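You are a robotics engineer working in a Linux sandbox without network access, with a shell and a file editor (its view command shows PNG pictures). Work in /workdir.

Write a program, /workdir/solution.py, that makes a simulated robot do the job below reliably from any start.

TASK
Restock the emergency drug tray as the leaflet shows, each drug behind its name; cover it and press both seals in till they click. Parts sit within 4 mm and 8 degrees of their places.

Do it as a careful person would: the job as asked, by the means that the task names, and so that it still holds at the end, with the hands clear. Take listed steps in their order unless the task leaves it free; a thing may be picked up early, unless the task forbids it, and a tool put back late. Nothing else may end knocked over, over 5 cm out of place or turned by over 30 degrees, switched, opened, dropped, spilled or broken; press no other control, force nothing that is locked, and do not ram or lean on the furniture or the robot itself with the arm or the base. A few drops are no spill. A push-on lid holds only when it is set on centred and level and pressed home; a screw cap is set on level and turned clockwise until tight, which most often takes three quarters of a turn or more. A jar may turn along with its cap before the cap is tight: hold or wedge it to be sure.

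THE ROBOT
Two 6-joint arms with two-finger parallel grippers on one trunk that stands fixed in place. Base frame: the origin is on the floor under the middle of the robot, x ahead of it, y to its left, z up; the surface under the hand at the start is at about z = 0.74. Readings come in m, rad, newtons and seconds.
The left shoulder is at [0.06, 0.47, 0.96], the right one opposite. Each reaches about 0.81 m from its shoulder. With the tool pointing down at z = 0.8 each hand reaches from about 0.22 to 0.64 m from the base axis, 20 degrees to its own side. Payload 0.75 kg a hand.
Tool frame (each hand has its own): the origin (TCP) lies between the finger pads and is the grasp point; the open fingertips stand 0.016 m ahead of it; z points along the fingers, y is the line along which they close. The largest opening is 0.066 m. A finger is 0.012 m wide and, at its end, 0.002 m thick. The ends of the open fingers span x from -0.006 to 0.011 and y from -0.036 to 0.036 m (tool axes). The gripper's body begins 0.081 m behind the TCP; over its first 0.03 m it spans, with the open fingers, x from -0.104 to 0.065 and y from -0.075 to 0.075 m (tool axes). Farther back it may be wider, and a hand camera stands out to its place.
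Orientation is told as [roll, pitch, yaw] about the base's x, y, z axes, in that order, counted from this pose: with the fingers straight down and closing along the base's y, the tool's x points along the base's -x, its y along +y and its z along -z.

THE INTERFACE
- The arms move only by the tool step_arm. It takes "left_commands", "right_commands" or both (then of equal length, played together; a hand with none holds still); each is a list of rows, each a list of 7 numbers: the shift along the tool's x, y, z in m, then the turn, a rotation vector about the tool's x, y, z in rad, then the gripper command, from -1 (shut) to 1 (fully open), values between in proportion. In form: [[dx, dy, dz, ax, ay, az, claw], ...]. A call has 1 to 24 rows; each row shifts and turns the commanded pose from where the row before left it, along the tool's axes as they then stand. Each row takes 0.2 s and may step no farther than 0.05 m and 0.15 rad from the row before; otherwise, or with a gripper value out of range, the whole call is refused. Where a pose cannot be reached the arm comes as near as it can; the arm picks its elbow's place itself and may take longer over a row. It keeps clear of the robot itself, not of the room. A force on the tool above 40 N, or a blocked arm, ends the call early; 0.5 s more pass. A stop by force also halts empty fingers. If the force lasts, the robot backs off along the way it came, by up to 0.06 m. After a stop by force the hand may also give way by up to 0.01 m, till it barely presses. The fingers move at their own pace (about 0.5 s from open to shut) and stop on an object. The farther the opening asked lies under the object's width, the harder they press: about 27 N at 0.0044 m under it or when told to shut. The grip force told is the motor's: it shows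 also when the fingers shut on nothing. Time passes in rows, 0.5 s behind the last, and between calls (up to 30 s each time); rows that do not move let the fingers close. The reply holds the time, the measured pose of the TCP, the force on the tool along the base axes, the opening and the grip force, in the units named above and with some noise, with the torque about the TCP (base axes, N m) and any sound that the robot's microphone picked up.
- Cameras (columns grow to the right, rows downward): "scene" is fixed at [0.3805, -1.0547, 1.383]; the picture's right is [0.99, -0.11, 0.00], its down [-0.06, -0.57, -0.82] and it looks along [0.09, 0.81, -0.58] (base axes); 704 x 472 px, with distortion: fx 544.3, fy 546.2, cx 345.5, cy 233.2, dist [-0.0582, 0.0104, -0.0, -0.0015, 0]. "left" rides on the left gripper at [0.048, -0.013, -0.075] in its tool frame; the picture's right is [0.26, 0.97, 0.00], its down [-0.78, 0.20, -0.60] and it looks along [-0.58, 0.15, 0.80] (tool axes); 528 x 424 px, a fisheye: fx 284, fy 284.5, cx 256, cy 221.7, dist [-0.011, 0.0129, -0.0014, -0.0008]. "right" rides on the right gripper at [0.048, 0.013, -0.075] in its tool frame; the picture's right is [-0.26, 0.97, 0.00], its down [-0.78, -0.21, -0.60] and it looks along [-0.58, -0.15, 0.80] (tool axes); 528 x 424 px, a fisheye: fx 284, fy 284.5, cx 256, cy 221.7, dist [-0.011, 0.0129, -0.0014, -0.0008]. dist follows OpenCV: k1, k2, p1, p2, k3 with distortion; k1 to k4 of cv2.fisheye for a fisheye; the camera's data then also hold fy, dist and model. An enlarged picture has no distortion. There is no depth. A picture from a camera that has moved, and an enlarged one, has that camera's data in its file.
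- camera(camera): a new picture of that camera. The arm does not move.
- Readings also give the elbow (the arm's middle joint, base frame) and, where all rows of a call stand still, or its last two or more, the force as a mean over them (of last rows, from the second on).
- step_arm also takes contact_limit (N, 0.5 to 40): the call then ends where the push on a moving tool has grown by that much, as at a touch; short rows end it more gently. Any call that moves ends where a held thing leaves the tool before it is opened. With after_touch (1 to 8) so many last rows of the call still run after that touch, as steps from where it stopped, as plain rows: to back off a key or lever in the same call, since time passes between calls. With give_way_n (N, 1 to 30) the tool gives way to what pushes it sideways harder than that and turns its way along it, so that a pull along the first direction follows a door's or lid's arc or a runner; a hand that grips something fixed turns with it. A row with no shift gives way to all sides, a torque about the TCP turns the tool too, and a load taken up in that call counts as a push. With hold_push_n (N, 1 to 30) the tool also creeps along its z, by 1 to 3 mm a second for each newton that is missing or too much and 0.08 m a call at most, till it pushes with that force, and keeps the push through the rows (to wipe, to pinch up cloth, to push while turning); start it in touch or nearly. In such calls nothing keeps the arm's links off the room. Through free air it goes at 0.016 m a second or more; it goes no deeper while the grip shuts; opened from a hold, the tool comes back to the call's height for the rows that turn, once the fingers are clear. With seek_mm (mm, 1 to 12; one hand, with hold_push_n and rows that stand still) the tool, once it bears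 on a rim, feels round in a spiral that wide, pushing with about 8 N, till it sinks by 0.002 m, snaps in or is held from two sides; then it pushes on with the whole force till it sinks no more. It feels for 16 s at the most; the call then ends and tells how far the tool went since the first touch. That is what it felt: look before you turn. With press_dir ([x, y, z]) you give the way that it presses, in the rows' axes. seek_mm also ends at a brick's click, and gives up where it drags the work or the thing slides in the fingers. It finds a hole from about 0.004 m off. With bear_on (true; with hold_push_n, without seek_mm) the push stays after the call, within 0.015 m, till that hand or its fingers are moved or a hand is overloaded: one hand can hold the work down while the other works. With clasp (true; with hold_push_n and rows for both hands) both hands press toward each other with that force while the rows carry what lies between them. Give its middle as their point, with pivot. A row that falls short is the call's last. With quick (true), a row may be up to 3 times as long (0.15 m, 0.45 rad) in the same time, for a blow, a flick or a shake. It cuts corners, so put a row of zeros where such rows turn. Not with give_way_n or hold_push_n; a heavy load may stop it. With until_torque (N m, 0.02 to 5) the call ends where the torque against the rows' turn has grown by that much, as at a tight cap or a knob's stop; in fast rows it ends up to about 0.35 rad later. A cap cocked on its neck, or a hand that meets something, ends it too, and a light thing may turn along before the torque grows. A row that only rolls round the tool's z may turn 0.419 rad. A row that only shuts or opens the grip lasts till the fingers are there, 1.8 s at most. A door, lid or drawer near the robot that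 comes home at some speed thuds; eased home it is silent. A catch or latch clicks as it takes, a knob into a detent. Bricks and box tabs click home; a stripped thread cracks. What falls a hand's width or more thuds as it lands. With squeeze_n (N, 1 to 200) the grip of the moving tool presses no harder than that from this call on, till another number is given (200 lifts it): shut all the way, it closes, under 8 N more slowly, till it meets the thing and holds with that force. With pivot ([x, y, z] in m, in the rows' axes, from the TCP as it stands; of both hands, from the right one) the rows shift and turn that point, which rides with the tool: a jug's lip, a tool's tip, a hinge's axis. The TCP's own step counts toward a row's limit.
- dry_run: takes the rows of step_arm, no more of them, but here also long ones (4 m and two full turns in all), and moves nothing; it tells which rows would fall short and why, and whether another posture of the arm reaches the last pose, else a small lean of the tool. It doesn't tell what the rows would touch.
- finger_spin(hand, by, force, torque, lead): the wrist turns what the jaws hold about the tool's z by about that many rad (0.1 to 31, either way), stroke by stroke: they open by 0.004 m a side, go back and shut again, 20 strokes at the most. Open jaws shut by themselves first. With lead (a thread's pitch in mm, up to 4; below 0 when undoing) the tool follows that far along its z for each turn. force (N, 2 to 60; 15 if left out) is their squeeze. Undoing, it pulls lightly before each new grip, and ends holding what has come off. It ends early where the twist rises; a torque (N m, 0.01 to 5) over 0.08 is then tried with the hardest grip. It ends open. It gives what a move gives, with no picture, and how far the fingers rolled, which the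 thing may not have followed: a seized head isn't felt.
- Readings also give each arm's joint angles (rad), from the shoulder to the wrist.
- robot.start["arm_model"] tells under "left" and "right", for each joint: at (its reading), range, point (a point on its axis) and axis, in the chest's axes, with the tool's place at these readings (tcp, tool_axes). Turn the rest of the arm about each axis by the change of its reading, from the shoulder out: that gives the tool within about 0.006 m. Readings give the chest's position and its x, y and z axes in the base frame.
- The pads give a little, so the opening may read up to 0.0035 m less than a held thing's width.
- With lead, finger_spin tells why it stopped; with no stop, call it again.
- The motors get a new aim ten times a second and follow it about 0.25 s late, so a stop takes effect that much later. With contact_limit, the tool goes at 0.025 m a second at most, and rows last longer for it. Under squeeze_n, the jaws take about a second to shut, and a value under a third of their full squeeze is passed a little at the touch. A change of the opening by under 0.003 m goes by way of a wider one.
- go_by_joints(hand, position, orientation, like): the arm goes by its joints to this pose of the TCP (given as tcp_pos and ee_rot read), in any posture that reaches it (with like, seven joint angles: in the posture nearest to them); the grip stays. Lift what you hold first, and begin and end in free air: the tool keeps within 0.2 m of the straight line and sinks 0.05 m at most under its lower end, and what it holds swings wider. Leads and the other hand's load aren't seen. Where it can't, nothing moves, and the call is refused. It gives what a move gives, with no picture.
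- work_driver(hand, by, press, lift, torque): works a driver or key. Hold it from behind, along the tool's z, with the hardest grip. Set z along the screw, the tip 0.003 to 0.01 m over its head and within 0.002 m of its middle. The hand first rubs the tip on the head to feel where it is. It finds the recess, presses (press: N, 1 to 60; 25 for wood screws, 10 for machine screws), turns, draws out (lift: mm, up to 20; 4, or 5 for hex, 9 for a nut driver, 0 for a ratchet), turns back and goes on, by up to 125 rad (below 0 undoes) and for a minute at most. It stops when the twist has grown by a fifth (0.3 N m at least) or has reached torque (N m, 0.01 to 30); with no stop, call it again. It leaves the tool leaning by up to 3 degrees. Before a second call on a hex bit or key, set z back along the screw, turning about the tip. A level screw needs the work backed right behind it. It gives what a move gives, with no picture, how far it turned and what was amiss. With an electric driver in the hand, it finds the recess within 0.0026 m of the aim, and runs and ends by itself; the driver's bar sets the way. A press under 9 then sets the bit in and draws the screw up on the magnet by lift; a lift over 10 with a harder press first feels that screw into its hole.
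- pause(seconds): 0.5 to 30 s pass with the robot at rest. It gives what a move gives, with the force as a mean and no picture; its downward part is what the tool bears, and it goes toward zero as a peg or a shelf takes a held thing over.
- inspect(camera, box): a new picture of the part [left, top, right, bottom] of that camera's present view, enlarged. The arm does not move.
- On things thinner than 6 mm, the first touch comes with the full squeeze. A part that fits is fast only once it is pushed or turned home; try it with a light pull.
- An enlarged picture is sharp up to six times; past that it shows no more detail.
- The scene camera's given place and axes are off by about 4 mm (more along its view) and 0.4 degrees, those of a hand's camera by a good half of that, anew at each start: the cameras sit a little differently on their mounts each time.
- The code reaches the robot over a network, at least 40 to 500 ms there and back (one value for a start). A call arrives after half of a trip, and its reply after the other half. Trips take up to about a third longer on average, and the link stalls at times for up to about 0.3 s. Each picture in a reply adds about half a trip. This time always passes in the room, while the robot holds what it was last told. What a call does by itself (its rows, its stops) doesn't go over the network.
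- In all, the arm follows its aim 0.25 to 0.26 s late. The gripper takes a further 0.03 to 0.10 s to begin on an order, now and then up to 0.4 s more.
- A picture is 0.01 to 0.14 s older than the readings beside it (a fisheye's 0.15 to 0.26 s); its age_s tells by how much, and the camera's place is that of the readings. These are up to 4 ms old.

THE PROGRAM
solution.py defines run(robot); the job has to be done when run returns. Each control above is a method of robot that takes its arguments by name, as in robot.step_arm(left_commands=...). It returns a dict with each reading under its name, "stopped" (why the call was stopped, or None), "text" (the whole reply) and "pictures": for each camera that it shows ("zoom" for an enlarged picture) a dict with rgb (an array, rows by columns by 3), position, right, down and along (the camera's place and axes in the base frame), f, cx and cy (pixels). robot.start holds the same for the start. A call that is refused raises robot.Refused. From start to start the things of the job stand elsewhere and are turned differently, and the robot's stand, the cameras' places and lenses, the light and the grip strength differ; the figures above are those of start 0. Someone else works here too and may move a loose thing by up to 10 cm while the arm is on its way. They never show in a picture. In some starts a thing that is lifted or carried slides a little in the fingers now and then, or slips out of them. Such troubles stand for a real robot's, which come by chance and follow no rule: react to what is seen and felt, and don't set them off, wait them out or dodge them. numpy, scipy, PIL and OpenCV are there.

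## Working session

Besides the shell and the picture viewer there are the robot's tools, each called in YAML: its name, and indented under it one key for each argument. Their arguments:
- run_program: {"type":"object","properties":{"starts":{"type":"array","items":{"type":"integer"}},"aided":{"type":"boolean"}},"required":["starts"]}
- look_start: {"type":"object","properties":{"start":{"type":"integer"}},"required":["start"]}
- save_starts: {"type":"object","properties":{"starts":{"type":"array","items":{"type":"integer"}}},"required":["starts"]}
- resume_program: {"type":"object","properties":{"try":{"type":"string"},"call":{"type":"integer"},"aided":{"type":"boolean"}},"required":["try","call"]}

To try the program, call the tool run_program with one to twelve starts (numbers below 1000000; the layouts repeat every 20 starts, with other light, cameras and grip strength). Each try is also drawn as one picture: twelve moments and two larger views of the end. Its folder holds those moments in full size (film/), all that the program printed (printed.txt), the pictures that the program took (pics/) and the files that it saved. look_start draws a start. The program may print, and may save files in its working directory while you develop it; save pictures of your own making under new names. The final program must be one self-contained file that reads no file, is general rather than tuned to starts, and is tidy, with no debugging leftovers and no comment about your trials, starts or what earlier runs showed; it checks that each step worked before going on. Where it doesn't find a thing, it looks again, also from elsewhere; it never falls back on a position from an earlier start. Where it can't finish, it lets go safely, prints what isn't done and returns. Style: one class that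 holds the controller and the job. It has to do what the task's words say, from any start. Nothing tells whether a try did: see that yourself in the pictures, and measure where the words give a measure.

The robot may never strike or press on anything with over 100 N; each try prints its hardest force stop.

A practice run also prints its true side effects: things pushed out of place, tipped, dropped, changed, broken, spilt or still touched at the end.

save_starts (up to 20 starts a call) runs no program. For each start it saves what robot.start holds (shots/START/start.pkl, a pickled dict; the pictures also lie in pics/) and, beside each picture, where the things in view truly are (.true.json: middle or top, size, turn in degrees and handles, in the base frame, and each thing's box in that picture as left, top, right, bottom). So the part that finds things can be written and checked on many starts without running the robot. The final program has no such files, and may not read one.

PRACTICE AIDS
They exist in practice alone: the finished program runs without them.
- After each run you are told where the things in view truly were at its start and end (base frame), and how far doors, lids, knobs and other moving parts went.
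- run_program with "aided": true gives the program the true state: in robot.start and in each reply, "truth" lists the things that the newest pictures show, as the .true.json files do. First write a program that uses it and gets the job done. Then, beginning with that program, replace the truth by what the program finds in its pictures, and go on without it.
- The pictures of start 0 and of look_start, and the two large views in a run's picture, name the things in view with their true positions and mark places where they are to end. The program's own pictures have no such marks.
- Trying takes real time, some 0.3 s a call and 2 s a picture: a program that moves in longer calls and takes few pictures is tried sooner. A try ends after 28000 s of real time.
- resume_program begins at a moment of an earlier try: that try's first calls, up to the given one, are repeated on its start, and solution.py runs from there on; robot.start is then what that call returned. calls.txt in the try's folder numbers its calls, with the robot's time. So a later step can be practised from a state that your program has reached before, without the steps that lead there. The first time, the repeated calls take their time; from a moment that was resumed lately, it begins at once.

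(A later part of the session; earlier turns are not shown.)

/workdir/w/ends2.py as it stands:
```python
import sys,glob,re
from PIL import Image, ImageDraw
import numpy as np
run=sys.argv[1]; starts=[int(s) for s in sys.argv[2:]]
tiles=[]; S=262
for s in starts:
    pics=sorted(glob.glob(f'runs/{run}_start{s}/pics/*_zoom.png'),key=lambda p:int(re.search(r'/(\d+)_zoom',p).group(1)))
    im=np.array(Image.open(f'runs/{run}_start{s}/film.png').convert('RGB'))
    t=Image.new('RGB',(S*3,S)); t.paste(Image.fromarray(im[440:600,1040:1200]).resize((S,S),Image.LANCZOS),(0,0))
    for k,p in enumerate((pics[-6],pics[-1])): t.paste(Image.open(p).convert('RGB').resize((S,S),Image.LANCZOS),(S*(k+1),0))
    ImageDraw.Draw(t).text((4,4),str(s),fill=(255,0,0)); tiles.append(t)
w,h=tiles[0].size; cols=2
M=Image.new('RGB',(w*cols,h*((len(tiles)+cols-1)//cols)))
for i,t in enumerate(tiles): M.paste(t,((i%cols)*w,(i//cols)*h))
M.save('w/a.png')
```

View /workdir/w/a.png

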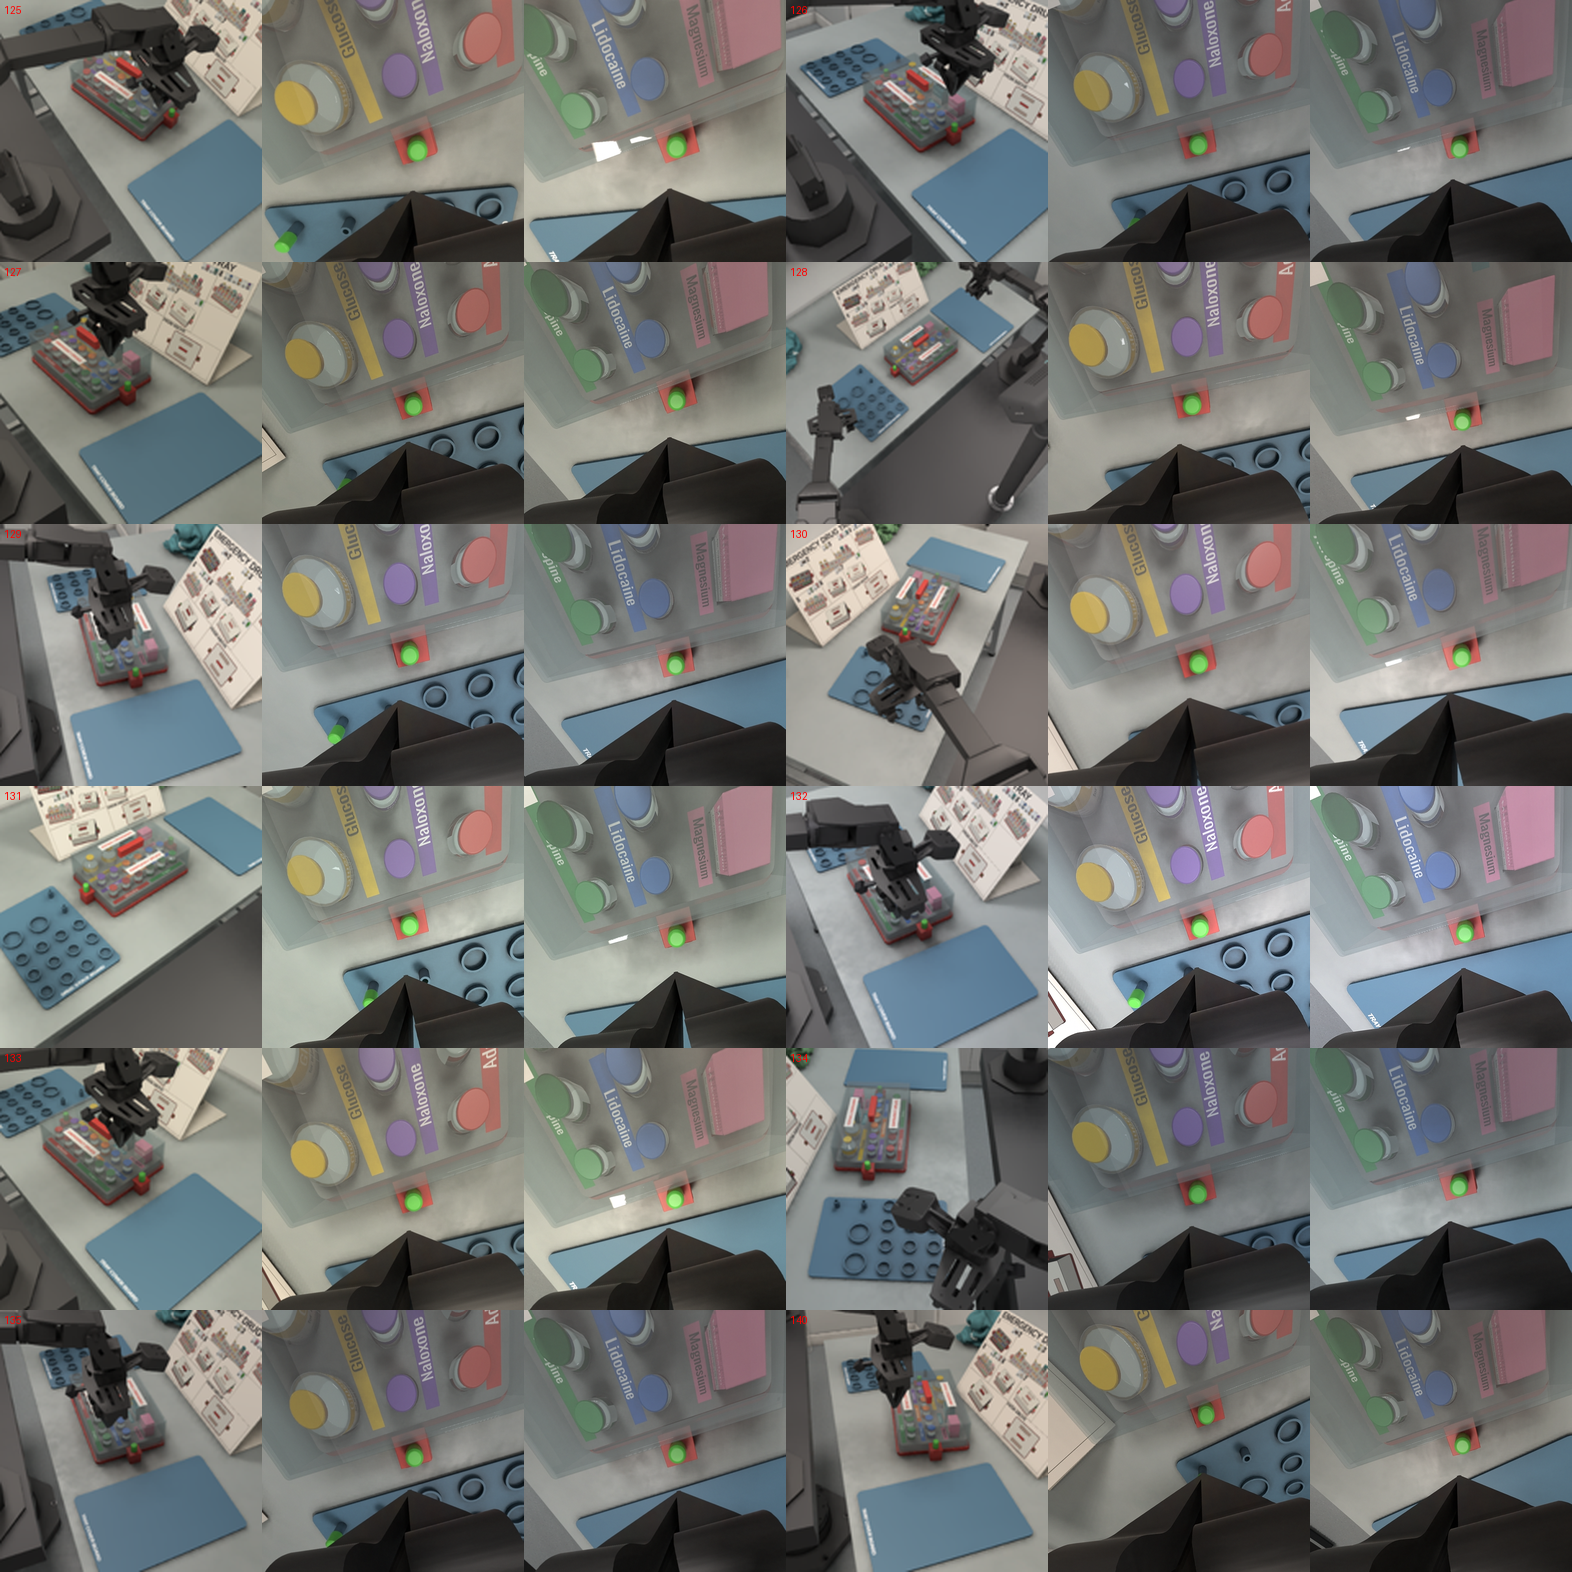

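```bash
cd /workdir; cmp solution.py w/final_057.py && echo same
```

```text
same
```

run_program:
  starts: [136,137,138,139,141,142,143,144,151,157,160,180]

```text
start 136: the program ran to its end; ended at 834 s after 500 calls; force stops 0; side effects: none; picture: runs/058_start136/film.png
truly, at the start (base frame, m): emergency drug tray middle [0.483, -0.24, 0.757], turned -87.0 degrees; adrenaline vial middle [0.383, -0.026, 0.772], turned -115.0 degrees; adrenaline vial middle [0.328, 0.028, 0.772], turned -78.0 degrees; adrenaline vial middle [0.438, 0.082, 0.772], turned -91.0 degrees; atropine vial middle [0.383, 0.136, 0.772], turned -104.0 degrees; atropine vial middle [0.438, -0.026, 0.772], turned -67.0 degrees; atropine vial middle [0.328, 0.136, 0.772], turned -80.0 degrees; naloxone vial middle [0.383, 0.082, 0.772], turned -93.0 degrees; naloxone vial middle [0.438, 0.028, 0.772], turned -106.0 degrees; amiodarone vial middle [0.328, -0.026, 0.772], turned -69.0 degrees; amiodarone vial middle [0.438, 0.136, 0.772], turned -82.0 degrees; lidocaine vial middle [0.328, 0.082, 0.772], turned -95.0 degrees; lidocaine vial middle [0.383, 0.028, 0.772], turned -108.0 degrees; glucose vial middle [0.503, 0.127, 0.782], turned -98.0 degrees; calcium carton middle [0.573, 0.125, 0.779], turned -85.0 degrees; glucose vial middle [0.503, 0.052, 0.782], turned -78.0 degrees
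truly, at the end (base frame, m): emergency drug tray middle [0.483, -0.24, 0.757], turned -87.0 degrees; adrenaline vial middle [0.422, -0.139, 0.78], turned -112.0 degrees; adrenaline vial middle [0.424, -0.179, 0.78], turned -64.0 degrees; adrenaline vial middle [0.426, -0.221, 0.78], turned -67.0 degrees; atropine vial middle [0.433, -0.347, 0.78], turned -100.0 degrees; atropine vial middle [0.428, -0.263, 0.78], turned -43.0 degrees; atropine vial middle [0.431, -0.305, 0.78], turned -76.0 degrees; naloxone vial middle [0.473, -0.135, 0.78], turned -100.0 degrees; naloxone vial middle [0.475, -0.177, 0.78], turned -112.0 degrees; amiodarone vial middle [0.478, -0.219, 0.78], turned -65.0 degrees; amiodarone vial middle [0.48, -0.26, 0.78], turned -59.0 degrees; lidocaine vial middle [0.482, -0.302, 0.78], turned -91.0 degrees; lidocaine vial middle [0.485, -0.344, 0.78], turned -95.0 degrees; glucose vial middle [0.538, -0.203, 0.79], turned -95.0 degrees; calcium carton middle [0.542, -0.27, 0.787], turned -87.0 degrees; glucose vial middle [0.535, -0.139, 0.79], turned -84.0 degrees
The tray is stocked, covered and sealed.

start 137: the program ran to its end; ended at 843 s after 560 calls; force stops 0; side effects: none; picture: runs/058_start137/film.png
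truly, at the start (base frame, m): emergency drug tray middle [0.502, -0.243, 0.757], turned -95.0 degrees; adrenaline vial middle [0.383, -0.026, 0.772], turned -115.0 degrees; adrenaline vial middle [0.328, 0.028, 0.772], turned -78.0 degrees; adrenaline vial middle [0.438, 0.082, 0.772], turned -91.0 degrees; atropine vial middle [0.383, 0.136, 0.772], turned -104.0 degrees; atropine vial middle [0.438, -0.026, 0.772], turned -67.0 degrees; atropine vial middle [0.328, 0.136, 0.772], turned -80.0 degrees; naloxone vial middle [0.383, 0.082, 0.772], turned -93.0 degrees; naloxone vial middle [0.438, 0.028, 0.772], turned -106.0 degrees; amiodarone vial middle [0.328, -0.026, 0.772], turned -69.0 degrees; amiodarone vial middle [0.438, 0.136, 0.772], turned -82.0 degrees; lidocaine vial middle [0.328, 0.082, 0.772], turned -95.0 degrees; lidocaine vial middle [0.383, 0.028, 0.772], turned -108.0 degrees; glucose vial middle [0.503, 0.127, 0.782], turned -98.0 degrees; calcium carton middle [0.573, 0.125, 0.779], turned -85.0 degrees; glucose vial middle [0.503, 0.052, 0.782], turned -78.0 degrees
truly, at the end (base frame, m): emergency drug tray middle [0.502, -0.243, 0.757], turned -95.0 degrees; adrenaline vial middle [0.452, -0.176, 0.78], turned -100.0 degrees; adrenaline vial middle [0.456, -0.133, 0.78], turned -83.0 degrees; adrenaline vial middle [0.448, -0.217, 0.78], turned -76.0 degrees; atropine vial middle [0.437, -0.342, 0.78], turned -110.0 degrees; atropine vial middle [0.445, -0.259, 0.78], turned -61.0 degrees; atropine vial middle [0.442, -0.301, 0.78], turned -84.0 degrees; naloxone vial middle [0.507, -0.138, 0.78], turned -108.0 degrees; naloxone vial middle [0.504, -0.18, 0.78], turned -111.0 degrees; amiodarone vial middle [0.5, -0.222, 0.78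], turned -64.0 degrees; amiodarone vial middle [0.496, -0.263, 0.78], turned -67.0 degrees; lidocaine vial middle [0.493, -0.305, 0.78], turned -100.0 degrees; lidocaine vial middle [0.49, -0.348, 0.78], turned -103.0 degrees; glucose vial middle [0.561, -0.214, 0.79], turned -103.0 degrees; calcium carton middle [0.556, -0.281, 0.787], turned -95.0 degrees; glucose vial middle [0.567, -0.151, 0.79], turned -90.0 degrees
The tray is stocked, covered and sealed.

start 138: the program ran to its end; ended at 826 s after 497 calls; force stops 0; side effects: none; picture: runs/058_start138/film.png
truly, at the start (base frame, m): emergency drug tray middle [0.48, -0.244, 0.757], turned -91.0 degrees; adrenaline vial middle [0.383, -0.026, 0.772], turned -115.0 degrees; adrenaline vial middle [0.328, 0.028, 0.772], turned -78.0 degrees; adrenaline vial middle [0.438, 0.082, 0.772], turned -91.0 degrees; atropine vial middle [0.383, 0.136, 0.772], turned -104.0 degrees; atropine vial middle [0.438, -0.026, 0.772], turned -67.0 degrees; atropine vial middle [0.328, 0.136, 0.772], turned -80.0 degrees; naloxone vial middle [0.383, 0.082, 0.772], turned -93.0 degrees; naloxone vial middle [0.438, 0.028, 0.772], turned -106.0 degrees; amiodarone vial middle [0.328, -0.026, 0.772], turned -69.0 degrees; amiodarone vial middle [0.438, 0.136, 0.772], turned -82.0 degrees; lidocaine vial middle [0.328, 0.082, 0.772], turned -95.0 degrees; lidocaine vial middle [0.383, 0.028, 0.772], turned -108.0 degrees; glucose vial middle [0.503, 0.127, 0.782], turned -98.0 degrees; calcium carton middle [0.573, 0.125, 0.779], turned -85.0 degrees; glucose vial middle [0.503, 0.052, 0.782], turned -78.0 degrees
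truly, at the end (base frame, m): emergency drug tray middle [0.48, -0.244, 0.757], turned -91.0 degrees; adrenaline vial middle [0.426, -0.138, 0.78], turned -114.0 degrees; adrenaline vial middle [0.425, -0.181, 0.78], turned -68.0 degrees; adrenaline vial middle [0.424, -0.222, 0.78], turned -71.0 degrees; atropine vial middle [0.423, -0.347, 0.78], turned -104.0 degrees; atropine vial middle [0.424, -0.264, 0.78], turned -56.0 degrees; atropine vial middle [0.423, -0.307, 0.78], turned -79.0 degrees; naloxone vial middle [0.476, -0.181, 0.78], turned -94.0 degrees; naloxone vial middle [0.477, -0.139, 0.78], turned -117.0 degrees; amiodarone vial middle [0.476, -0.223, 0.78], turned -70.0 degrees; amiodarone vial middle [0.476, -0.264, 0.78], turned -72.0 degrees; lidocaine vial middle [0.475, -0.307, 0.78], turned -94.0 degrees; lidocaine vial middle [0.475, -0.348, 0.78], turned -107.0 degrees; glucose vial middle [0.537, -0.211, 0.79], turned -99.0 degrees; calcium carton middle [0.537, -0.279, 0.787], turned -91.0 degrees; glucose vial middle [0.538, -0.146, 0.79], turned -68.0 degrees
The tray is stocked, covered and sealed.

start 139: the program ran to its end; ended at 856 s after 522 calls; force stops 0; side effects: none; picture: runs/058_start139/film.png
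truly, at the start (base frame, m): emergency drug tray middle [0.467, -0.269, 0.757], turned -89.0 degrees; adrenaline vial middle [0.383, -0.026, 0.772], turned -115.0 degrees; adrenaline vial middle [0.328, 0.028, 0.772], turned -78.0 degrees; adrenaline vial middle [0.438, 0.082, 0.772], turned -91.0 degrees; atropine vial middle [0.383, 0.136, 0.772], turned -104.0 degrees; atropine vial middle [0.438, -0.026, 0.772], turned -67.0 degrees; atropine vial middle [0.328, 0.136, 0.772], turned -80.0 degrees; naloxone vial middle [0.383, 0.082, 0.772], turned -93.0 degrees; naloxone vial middle [0.438, 0.028, 0.772], turned -106.0 degrees; amiodarone vial middle [0.328, -0.026, 0.772], turned -69.0 degrees; amiodarone vial middle [0.438, 0.136, 0.772], turned -82.0 degrees; lidocaine vial middle [0.328, 0.082, 0.772], turned -95.0 degrees; lidocaine vial middle [0.383, 0.028, 0.772], turned -108.0 degrees; glucose vial middle [0.503, 0.127, 0.782], turned -98.0 degrees; calcium carton middle [0.573, 0.125, 0.779], turned -85.0 degrees; glucose vial middle [0.503, 0.052, 0.782], turned -78.0 degrees
truly, at the end (base frame, m): emergency drug tray middle [0.467, -0.269, 0.757], turned -89.0 degrees; adrenaline vial middle [0.409, -0.207, 0.78], turned -94.0 degrees; adrenaline vial middle [0.409, -0.164, 0.78], turned -77.0 degrees; adrenaline vial middle [0.41, -0.249, 0.78], turned -60.0 degrees; atropine vial middle [0.412, -0.374, 0.78], turned -106.0 degrees; atropine vial middle [0.411, -0.29, 0.78], turned -46.0 degrees; atropine vial middle [0.411, -0.332, 0.78], turned -79.0 degrees; naloxone vial middle [0.461, -0.164, 0.78], turned -104.0 degrees; naloxone vial middle [0.461, -0.206, 0.78], turned -96.0 degrees; amiodarone vial middle [0.462, -0.248, 0.78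], turned -68.0 degrees; amiodarone vial middle [0.463, -0.289, 0.78], turned -72.0 degrees; lidocaine vial middle [0.464, -0.331, 0.78], turned -93.0 degrees; lidocaine vial middle [0.465, -0.373, 0.78], turned -97.0 degrees; glucose vial middle [0.523, -0.234, 0.79], turned -97.0 degrees; calcium carton middle [0.524, -0.303, 0.787], turned -89.0 degrees; glucose vial middle [0.522, -0.171, 0.79], turned -68.0 degrees
Trouble: the glucose slipped out of the fingers
The tray is stocked, covered and sealed.

start 141: the program ran to its end; ended at 850 s after 516 calls; force stops 0; side effects: none; picture: runs/058_start141/film.png
truly, at the start (base frame, m): emergency drug tray middle [0.475, -0.274, 0.757], turned -87.0 degrees; adrenaline vial middle [0.383, -0.026, 0.772], turned -115.0 degrees; adrenaline vial middle [0.328, 0.028, 0.772], turned -78.0 degrees; adrenaline vial middle [0.438, 0.082, 0.772], turned -91.0 degrees; atropine vial middle [0.383, 0.136, 0.772], turned -104.0 degrees; atropine vial middle [0.438, -0.026, 0.772], turned -67.0 degrees; atropine vial middle [0.328, 0.136, 0.772], turned -80.0 degrees; naloxone vial middle [0.383, 0.082, 0.772], turned -93.0 degrees; naloxone vial middle [0.438, 0.028, 0.772], turned -106.0 degrees; amiodarone vial middle [0.328, -0.026, 0.772], turned -69.0 degrees; amiodarone vial middle [0.438, 0.136, 0.772], turned -82.0 degrees; lidocaine vial middle [0.328, 0.082, 0.772], turned -95.0 degrees; lidocaine vial middle [0.383, 0.028, 0.772], turned -108.0 degrees; glucose vial middle [0.503, 0.127, 0.782], turned -98.0 degrees; calcium carton middle [0.573, 0.125, 0.779], turned -85.0 degrees; glucose vial middle [0.503, 0.052, 0.782], turned -78.0 degrees
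truly, at the end (base frame, m): emergency drug tray middle [0.475, -0.274, 0.757], turned -87.0 degrees; adrenaline vial middle [0.412, -0.172, 0.78], turned -111.0 degrees; adrenaline vial middle [0.414, -0.215, 0.78], turned -67.0 degrees; adrenaline vial middle [0.418, -0.257, 0.78], turned -78.0 degrees; atropine vial middle [0.425, -0.381, 0.78], turned -102.0 degrees; atropine vial middle [0.421, -0.298, 0.78], turned -53.0 degrees; atropine vial middle [0.423, -0.339, 0.78], turned -76.0 degrees; naloxone vial middle [0.464, -0.17, 0.78], turned -101.0 degrees; naloxone vial middle [0.467, -0.211, 0.78], turned -102.0 degrees; amiodarone vial middle [0.47, -0.253, 0.78], turned -65.0 degrees; amiodarone vial middle [0.472, -0.295, 0.78], turned -69.0 degrees; lidocaine vial middle [0.475, -0.337, 0.78], turned -90.0 degrees; lidocaine vial middle [0.477, -0.378, 0.78], turned -107.0 degrees; glucose vial middle [0.529, -0.237, 0.79], turned -94.0 degrees; calcium carton middle [0.533, -0.305, 0.787], turned -87.0 degrees; glucose vial middle [0.525, -0.173, 0.79], turned -74.0 degrees
The tray is stocked, covered and sealed.

start 142: the program ran to its end; ended at 769 s after 497 calls; force stops 0; side effects: none; picture: runs/058_start142/film.png
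truly, at the start (base frame, m): emergency drug tray middle [0.499, -0.261, 0.757], turned -90.0 degrees; adrenaline vial middle [0.383, -0.026, 0.772], turned -115.0 degrees; adrenaline vial middle [0.328, 0.028, 0.772], turned -78.0 degrees; adrenaline vial middle [0.438, 0.082, 0.772], turned -91.0 degrees; atropine vial middle [0.383, 0.136, 0.772], turned -104.0 degrees; atropine vial middle [0.438, -0.026, 0.772], turned -67.0 degrees; atropine vial middle [0.328, 0.136, 0.772], turned -80.0 degrees; naloxone vial middle [0.383, 0.082, 0.772], turned -93.0 degrees; naloxone vial middle [0.438, 0.028, 0.772], turned -106.0 degrees; amiodarone vial middle [0.328, -0.026, 0.772], turned -69.0 degrees; amiodarone vial middle [0.438, 0.136, 0.772], turned -82.0 degrees; lidocaine vial middle [0.328, 0.082, 0.772], turned -95.0 degrees; lidocaine vial middle [0.383, 0.028, 0.772], turned -108.0 degrees; glucose vial middle [0.503, 0.127, 0.782], turned -98.0 degrees; calcium carton middle [0.573, 0.125, 0.779], turned -85.0 degrees; glucose vial middle [0.503, 0.052, 0.782], turned -78.0 degrees
truly, at the end (base frame, m): emergency drug tray middle [0.499, -0.261, 0.757], turned -90.0 degrees; adrenaline vial middle [0.443, -0.157, 0.78], turned -115.0 degrees; adrenaline vial middle [0.444, -0.198, 0.78], turned -68.0 degrees; adrenaline vial middle [0.443, -0.24, 0.78], turned -71.0 degrees; atropine vial middle [0.444, -0.366, 0.78], turned -104.0 degrees; atropine vial middle [0.443, -0.283, 0.78], turned -56.0 degrees; atropine vial middle [0.443, -0.324, 0.78], turned -70.0 degrees; naloxone vial middle [0.496, -0.157, 0.78], turned -105.0 degrees; naloxone vial middle [0.495, -0.198, 0.78], turned -106.0 degrees; amiodarone vial middle [0.495, -0.24, 0.78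], turned -58.0 degrees; amiodarone vial middle [0.495, -0.283, 0.78], turned -72.0 degrees; lidocaine vial middle [0.496, -0.324, 0.78], turned -95.0 degrees; lidocaine vial middle [0.496, -0.366, 0.78], turned -98.0 degrees; glucose vial middle [0.556, -0.228, 0.79], turned -98.0 degrees; calcium carton middle [0.556, -0.296, 0.787], turned -90.0 degrees; glucose vial middle [0.556, -0.164, 0.79], turned -78.0 degrees
The tray is stocked, covered and sealed.

start 143: the program ran to its end; ended at 1044 s after 523 calls; force stops 0; side effects: none; picture: runs/058_start143/film.png
truly, at the start (base frame, m): emergency drug tray middle [0.459, -0.256, 0.757], turned -94.0 degrees; adrenaline vial middle [0.383, -0.026, 0.772], turned -115.0 degrees; adrenaline vial middle [0.328, 0.028, 0.772], turned -78.0 degrees; adrenaline vial middle [0.438, 0.082, 0.772], turned -91.0 degrees; atropine vial middle [0.383, 0.136, 0.772], turned -104.0 degrees; atropine vial middle [0.438, -0.026, 0.772], turned -67.0 degrees; atropine vial middle [0.328, 0.136, 0.772], turned -80.0 degrees; naloxone vial middle [0.383, 0.082, 0.772], turned -93.0 degrees; naloxone vial middle [0.438, 0.028, 0.772], turned -106.0 degrees; amiodarone vial middle [0.328, -0.026, 0.772], turned -69.0 degrees; amiodarone vial middle [0.438, 0.136, 0.772], turned -82.0 degrees; lidocaine vial middle [0.328, 0.082, 0.772], turned -95.0 degrees; lidocaine vial middle [0.383, 0.028, 0.772], turned -108.0 degrees; glucose vial middle [0.503, 0.127, 0.782], turned -98.0 degrees; calcium carton middle [0.573, 0.125, 0.779], turned -85.0 degrees; glucose vial middle [0.503, 0.052, 0.782], turned -78.0 degrees
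truly, at the end (base frame, m): emergency drug tray middle [0.459, -0.256, 0.757], turned -94.0 degrees; adrenaline vial middle [0.407, -0.189, 0.78], turned -98.0 degrees; adrenaline vial middle [0.41, -0.148, 0.78], turned -82.0 degrees; adrenaline vial middle [0.404, -0.231, 0.78], turned -64.0 degrees; atropine vial middle [0.396, -0.357, 0.78], turned -107.0 degrees; atropine vial middle [0.402, -0.272, 0.78], turned -50.0 degrees; atropine vial middle [0.399, -0.315, 0.78], turned -73.0 degrees; naloxone vial middle [0.462, -0.15, 0.78], turned -106.0 degrees; naloxone vial middle [0.459, -0.193, 0.78], turned -109.0 degrees; amiodarone vial middle [0.456, -0.234, 0.78], turned -72.0 degrees; amiodarone vial middle [0.453, -0.276, 0.78], turned -76.0 degrees; lidocaine vial middle [0.451, -0.318, 0.78], turned -98.0 degrees; lidocaine vial middle [0.448, -0.359, 0.78], turned -111.0 degrees; glucose vial middle [0.517, -0.225, 0.79], turned -101.0 degrees; calcium carton middle [0.513, -0.293, 0.787], turned -94.0 degrees; glucose vial middle [0.522, -0.161, 0.79], turned -81.0 degrees
The tray is stocked, covered and sealed.

start 144: the program ran to its end; ended at 849 s after 502 calls; force stops 0; side effects: none; picture: runs/058_start144/film.png
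truly, at the start (base frame, m): emergency drug tray middle [0.479, -0.244, 0.757], turned -88.0 degrees; adrenaline vial middle [0.383, -0.026, 0.772], turned -115.0 degrees; adrenaline vial middle [0.328, 0.028, 0.772], turned -78.0 degrees; adrenaline vial middle [0.438, 0.082, 0.772], turned -91.0 degrees; atropine vial middle [0.383, 0.136, 0.772], turned -104.0 degrees; atropine vial middle [0.438, -0.026, 0.772], turned -67.0 degrees; atropine vial middle [0.328, 0.136, 0.772], turned -80.0 degrees; naloxone vial middle [0.383, 0.082, 0.772], turned -93.0 degrees; naloxone vial middle [0.438, 0.028, 0.772], turned -106.0 degrees; amiodarone vial middle [0.328, -0.026, 0.772], turned -69.0 degrees; amiodarone vial middle [0.438, 0.136, 0.772], turned -82.0 degrees; lidocaine vial middle [0.328, 0.082, 0.772], turned -95.0 degrees; lidocaine vial middle [0.383, 0.028, 0.772], turned -108.0 degrees; glucose vial middle [0.503, 0.127, 0.782], turned -98.0 degrees; calcium carton middle [0.573, 0.125, 0.779], turned -85.0 degrees; glucose vial middle [0.503, 0.052, 0.782], turned -78.0 degrees
truly, at the end (base frame, m): emergency drug tray middle [0.479, -0.244, 0.757], turned -88.0 degrees; adrenaline vial middle [0.419, -0.14, 0.78], turned -114.0 degrees; adrenaline vial middle [0.421, -0.182, 0.78], turned -67.0 degrees; adrenaline vial middle [0.421, -0.225, 0.78], turned -70.0 degrees; atropine vial middle [0.425, -0.351, 0.78], turned -103.0 degrees; atropine vial middle [0.423, -0.266, 0.78], turned -55.0 degrees; atropine vial middle [0.424, -0.308, 0.78], turned -78.0 degrees; naloxone vial middle [0.47, -0.139, 0.78], turned -102.0 degrees; naloxone vial middle [0.472, -0.181, 0.78], turned -75.0 degrees; amiodarone vial middle [0.473, -0.223, 0.78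], turned -58.0 degrees; amiodarone vial middle [0.475, -0.265, 0.78], turned -72.0 degrees; lidocaine vial middle [0.476, -0.306, 0.78], turned -94.0 degrees; lidocaine vial middle [0.478, -0.348, 0.78], turned -87.0 degrees; glucose vial middle [0.533, -0.208, 0.79], turned -96.0 degrees; calcium carton middle [0.536, -0.276, 0.787], turned -88.0 degrees; glucose vial middle [0.532, -0.145, 0.79], turned -78.0 degrees
The tray is stocked, covered and sealed.

start 151: the program ran to its end; ended at 843 s after 521 calls; force stops 0; side effects: none; picture: runs/058_start151/film.png
truly, at the start (base frame, m): emergency drug tray middle [0.502, -0.246, 0.757], turned -89.0 degrees; adrenaline vial middle [0.383, -0.026, 0.772], turned -115.0 degrees; adrenaline vial middle [0.328, 0.028, 0.772], turned -78.0 degrees; adrenaline vial middle [0.438, 0.082, 0.772], turned -91.0 degrees; atropine vial middle [0.383, 0.136, 0.772], turned -104.0 degrees; atropine vial middle [0.438, -0.026, 0.772], turned -67.0 degrees; atropine vial middle [0.328, 0.136, 0.772], turned -80.0 degrees; naloxone vial middle [0.383, 0.082, 0.772], turned -93.0 degrees; naloxone vial middle [0.438, 0.028, 0.772], turned -106.0 degrees; amiodarone vial middle [0.328, -0.026, 0.772], turned -69.0 degrees; amiodarone vial middle [0.438, 0.136, 0.772], turned -82.0 degrees; lidocaine vial middle [0.328, 0.082, 0.772], turned -95.0 degrees; lidocaine vial middle [0.383, 0.028, 0.772], turned -108.0 degrees; glucose vial middle [0.503, 0.127, 0.782], turned -98.0 degrees; calcium carton middle [0.573, 0.125, 0.779], turned -85.0 degrees; glucose vial middle [0.503, 0.052, 0.782], turned -78.0 degrees
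truly, at the end (base frame, m): emergency drug tray middle [0.502, -0.246, 0.757], turned -89.0 degrees; adrenaline vial middle [0.445, -0.183, 0.78], turned -94.0 degrees; adrenaline vial middle [0.445, -0.141, 0.78], turned -78.0 degrees; adrenaline vial middle [0.446, -0.225, 0.78], turned -80.0 degrees; atropine vial middle [0.447, -0.351, 0.78], turned -104.0 degrees; atropine vial middle [0.445, -0.267, 0.78], turned -56.0 degrees; atropine vial middle [0.447, -0.31, 0.78], turned -80.0 degrees; naloxone vial middle [0.497, -0.183, 0.78], turned -92.0 degrees; naloxone vial middle [0.496, -0.141, 0.78], turned -105.0 degrees; amiodarone vial middle [0.498, -0.225, 0.78], turned -68.0 degrees; amiodarone vial middle [0.498, -0.267, 0.78], turned -72.0 degrees; lidocaine vial middle [0.498, -0.309, 0.78], turned -94.0 degrees; lidocaine vial middle [0.499, -0.35, 0.78], turned -107.0 degrees; glucose vial middle [0.558, -0.212, 0.79], turned -98.0 degrees; calcium carton middle [0.559, -0.279, 0.787], turned -90.0 degrees; glucose vial middle [0.558, -0.149, 0.79], turned -87.0 degrees
The tray is stocked, covered and sealed.

start 157: the program ran to its end; ended at 1129 s after 597 calls; force stops 0; side effects: none; picture: runs/058_start157/film.png
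truly, at the start (base frame, m): emergency drug tray middle [0.502, -0.243, 0.757], turned -95.0 degrees; adrenaline vial middle [0.383, -0.026, 0.772], turned -115.0 degrees; adrenaline vial middle [0.328, 0.028, 0.772], turned -78.0 degrees; adrenaline vial middle [0.438, 0.082, 0.772], turned -91.0 degrees; atropine vial middle [0.383, 0.136, 0.772], turned -104.0 degrees; atropine vial middle [0.438, -0.026, 0.772], turned -67.0 degrees; atropine vial middle [0.328, 0.136, 0.772], turned -80.0 degrees; naloxone vial middle [0.383, 0.082, 0.772], turned -93.0 degrees; naloxone vial middle [0.438, 0.028, 0.772], turned -106.0 degrees; amiodarone vial middle [0.328, -0.026, 0.772], turned -69.0 degrees; amiodarone vial middle [0.438, 0.136, 0.772], turned -82.0 degrees; lidocaine vial middle [0.328, 0.082, 0.772], turned -95.0 degrees; lidocaine vial middle [0.383, 0.028, 0.772], turned -108.0 degrees; glucose vial middle [0.503, 0.127, 0.782], turned -98.0 degrees; calcium carton middle [0.573, 0.125, 0.779], turned -85.0 degrees; glucose vial middle [0.503, 0.052, 0.782], turned -78.0 degrees
truly, at the end (base frame, m): emergency drug tray middle [0.502, -0.243, 0.757], turned -95.0 degrees; adrenaline vial middle [0.456, -0.134, 0.78], turned -120.0 degrees; adrenaline vial middle [0.452, -0.176, 0.78], turned -73.0 degrees; adrenaline vial middle [0.449, -0.218, 0.78], turned -67.0 degrees; atropine vial middle [0.438, -0.342, 0.78], turned -99.0 degrees; atropine vial middle [0.446, -0.259, 0.78], turned -61.0 degrees; atropine vial middle [0.442, -0.301, 0.78], turned -76.0 degrees; naloxone vial middle [0.504, -0.18, 0.78], turned -118.0 degrees; naloxone vial middle [0.508, -0.138, 0.78], turned -121.0 degrees; amiodarone vial middle [0.501, -0.221, 0.78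], turned -75.0 degrees; amiodarone vial middle [0.497, -0.264, 0.78], turned -68.0 degrees; lidocaine vial middle [0.494, -0.305, 0.78], turned -100.0 degrees; lidocaine vial middle [0.489, -0.348, 0.78], turned -103.0 degrees; glucose vial middle [0.561, -0.214, 0.79], turned -103.0 degrees; calcium carton middle [0.556, -0.281, 0.787], turned -95.0 degrees; glucose vial middle [0.567, -0.151, 0.79], turned -93.0 degrees
The tray is stocked, covered and sealed.

start 160: the program ran to its end; ended at 925 s after 525 calls; force stops 0; side effects: none; picture: runs/058_start160/film.png
truly, at the start (base frame, m): emergency drug tray middle [0.503, -0.254, 0.757], turned -98.0 degrees; adrenaline vial middle [0.383, -0.026, 0.772], turned -115.0 degrees; adrenaline vial middle [0.328, 0.028, 0.772], turned -78.0 degrees; adrenaline vial middle [0.438, 0.082, 0.772], turned -91.0 degrees; atropine vial middle [0.383, 0.136, 0.772], turned -104.0 degrees; atropine vial middle [0.438, -0.026, 0.772], turned -67.0 degrees; atropine vial middle [0.328, 0.136, 0.772], turned -80.0 degrees; naloxone vial middle [0.383, 0.082, 0.772], turned -93.0 degrees; naloxone vial middle [0.438, 0.028, 0.772], turned -106.0 degrees; amiodarone vial middle [0.328, -0.026, 0.772], turned -69.0 degrees; amiodarone vial middle [0.438, 0.136, 0.772], turned -82.0 degrees; lidocaine vial middle [0.328, 0.082, 0.772], turned -95.0 degrees; lidocaine vial middle [0.383, 0.028, 0.772], turned -108.0 degrees; glucose vial middle [0.503, 0.127, 0.782], turned -98.0 degrees; calcium carton middle [0.573, 0.125, 0.779], turned -85.0 degrees; glucose vial middle [0.503, 0.052, 0.782], turned -78.0 degrees
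truly, at the end (base frame, m): emergency drug tray middle [0.503, -0.254, 0.757], turned -98.0 degrees; adrenaline vial middle [0.456, -0.183, 0.78], turned -102.0 degrees; adrenaline vial middle [0.462, -0.143, 0.78], turned -86.0 degrees; adrenaline vial middle [0.45, -0.225, 0.78], turned -79.0 degrees; atropine vial middle [0.434, -0.349, 0.78], turned -102.0 degrees; atropine vial middle [0.445, -0.266, 0.78], turned -64.0 degrees; atropine vial middle [0.438, -0.308, 0.78], turned -81.0 degrees; naloxone vial middle [0.508, -0.19, 0.78], turned -129.0 degrees; naloxone vial middle [0.513, -0.149, 0.78], turned -113.0 degrees; amiodarone vial middle [0.502, -0.232, 0.78], turned -77.0 degrees; amiodarone vial middle [0.497, -0.273, 0.78], turned -80.0 degrees; lidocaine vial middle [0.491, -0.315, 0.78], turned -102.0 degrees; lidocaine vial middle [0.486, -0.357, 0.78], turned -117.0 degrees; glucose vial middle [0.563, -0.227, 0.79], turned -107.0 degrees; calcium carton middle [0.555, -0.294, 0.787], turned -98.0 degrees; glucose vial middle [0.573, -0.166, 0.79], turned -94.0 degrees
The tray is stocked, covered and sealed.

start 180: the program ran to its end; ended at 934 s after 505 calls; force stops 0; side effects: none; picture: runs/058_start180/film.png
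truly, at the start (base frame, m): emergency drug tray middle [0.504, -0.254, 0.757], turned -98.0 degrees; adrenaline vial middle [0.383, -0.026, 0.772], turned -115.0 degrees; adrenaline vial middle [0.328, 0.028, 0.772], turned -78.0 degrees; adrenaline vial middle [0.438, 0.082, 0.772], turned -91.0 degrees; atropine vial middle [0.383, 0.136, 0.772], turned -104.0 degrees; atropine vial middle [0.438, -0.026, 0.772], turned -67.0 degrees; atropine vial middle [0.328, 0.136, 0.772], turned -80.0 degrees; naloxone vial middle [0.383, 0.082, 0.772], turned -93.0 degrees; naloxone vial middle [0.438, 0.028, 0.772], turned -106.0 degrees; amiodarone vial middle [0.328, -0.026, 0.772], turned -69.0 degrees; amiodarone vial middle [0.438, 0.136, 0.772], turned -82.0 degrees; lidocaine vial middle [0.328, 0.082, 0.772], turned -95.0 degrees; lidocaine vial middle [0.383, 0.028, 0.772], turned -108.0 degrees; glucose vial middle [0.503, 0.127, 0.782], turned -98.0 degrees; calcium carton middle [0.573, 0.125, 0.779], turned -85.0 degrees; glucose vial middle [0.503, 0.052, 0.782], turned -78.0 degrees
truly, at the end (base frame, m): emergency drug tray middle [0.503, -0.254, 0.757], turned -98.0 degrees; adrenaline vial middle [0.456, -0.183, 0.78], turned -103.0 degrees; adrenaline vial middle [0.462, -0.141, 0.78], turned -87.0 degrees; adrenaline vial middle [0.451, -0.225, 0.78], turned -78.0 degrees; atropine vial middle [0.433, -0.349, 0.78], turned -112.0 degrees; atropine vial middle [0.445, -0.266, 0.78], turned -64.0 degrees; atropine vial middle [0.44, -0.309, 0.78], turned -78.0 degrees; naloxone vial middle [0.514, -0.149, 0.78], turned -111.0 degrees; naloxone vial middle [0.507, -0.19, 0.78], turned -105.0 degrees; amiodarone vial middle [0.501, -0.232, 0.78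], turned -79.0 degrees; amiodarone vial middle [0.497, -0.273, 0.78], turned -82.0 degrees; lidocaine vial middle [0.491, -0.315, 0.78], turned -93.0 degrees; lidocaine vial middle [0.484, -0.357, 0.78], turned -105.0 degrees; glucose vial middle [0.563, -0.228, 0.79], turned -105.0 degrees; calcium carton middle [0.556, -0.294, 0.787], turned -98.0 degrees; glucose vial middle [0.573, -0.164, 0.79], turned -95.0 degrees
The tray is stocked, covered and sealed.
```

```bash
cd /workdir; cmp solution.py w/final_057.py && cmp solution.py runs/058_start180/solution.py && cmp solution.py runs/057_start125/solution.py && echo "same file as tried"; grep -H Trouble runs/05[78]_start*/printed.txt; grep -l "stocked, covered and sealed" runs/05[78]_start*/printed.txt | wc -l; grep -c "^class " solution.py; python3 w/ends2.py 058 136 137 138 139 141 142 143 144 151 157 160 180
```

```text
same file as tried
runs/057_start132/printed.txt:Trouble: the glucose slipped out of the fingers
runs/058_start139/printed.txt:Trouble: the glucose slipped out of the fingers
24
1
```

View /workdir/w/a.png

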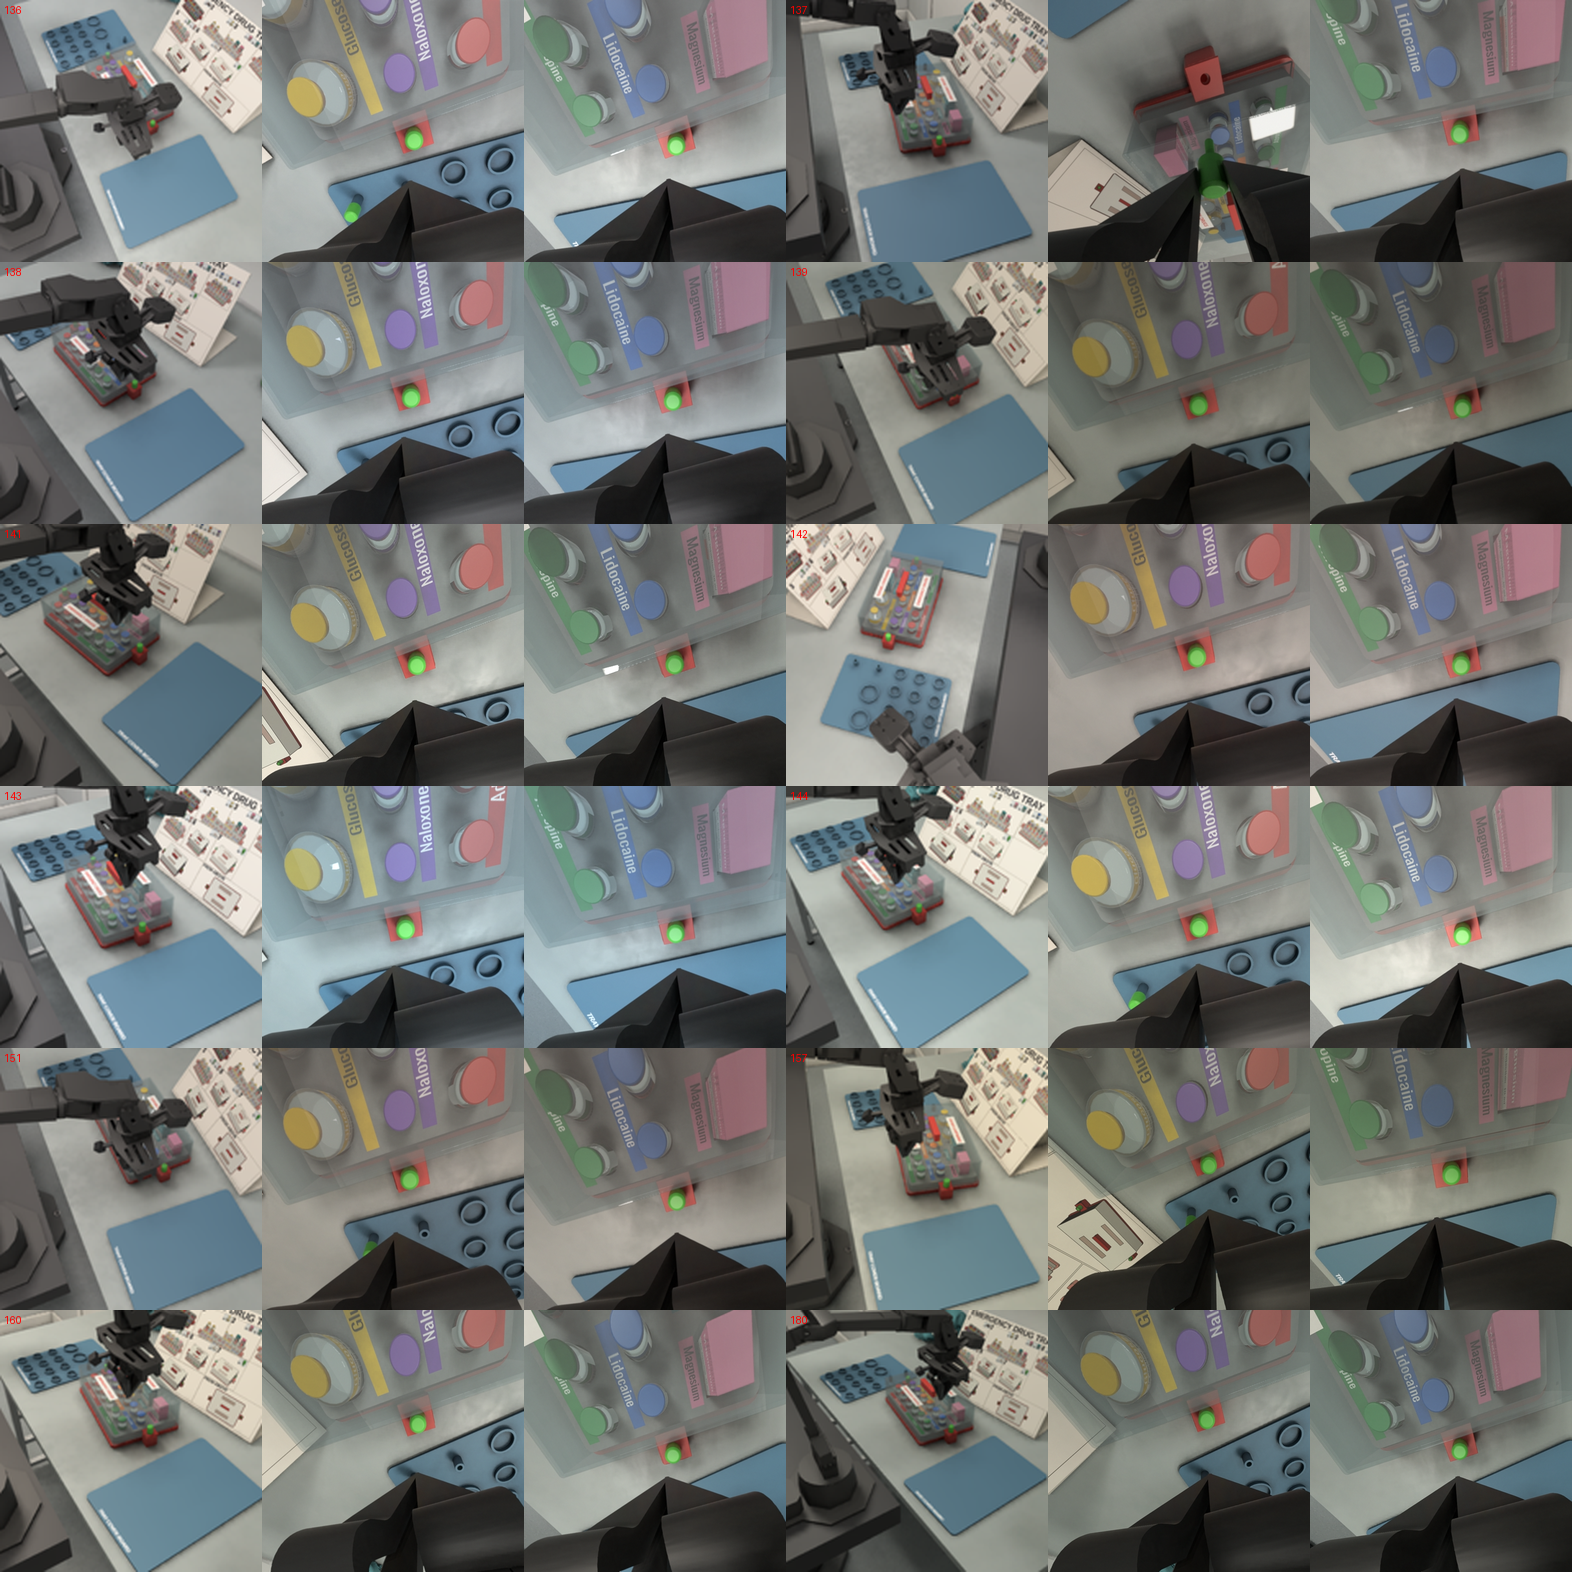

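```bash
cd /workdir; cmp solution.py w/final_057.py && echo same_as_final_057; ls runs/058_start137; cmp solution.py runs/058_start137/solution.py 2>&1; cat runs/058_start137/printed.txt; ls runs/058_start137/pics/*_zoom.png | tail -12; wc -l solution.py; grep -n "open(\|pickle\|np.load\|imread\|imwrite\|truth" solution.py | head
```

```text
same_as_final_057
calls.txt
film
film.png
pics
printed.txt
solution.py
The tray is stocked, covered and sealed.
runs/058_start137/pics/525_zoom.png
runs/058_start137/pics/536_zoom.png
runs/058_start137/pics/538_zoom.png
runs/058_start137/pics/550_zoom.png
runs/058_start137/pics/559_zoom.png
runs/058_start137/pics/569_zoom.png
runs/058_start137/pics/580_zoom.png
runs/058_start137/pics/582_zoom.png
runs/058_start137/pics/589_zoom.png
runs/058_start137/pics/591_zoom.png
runs/058_start137/pics/603_zoom.png
runs/058_start137/pics/612_zoom.png
1718 solution.py
```

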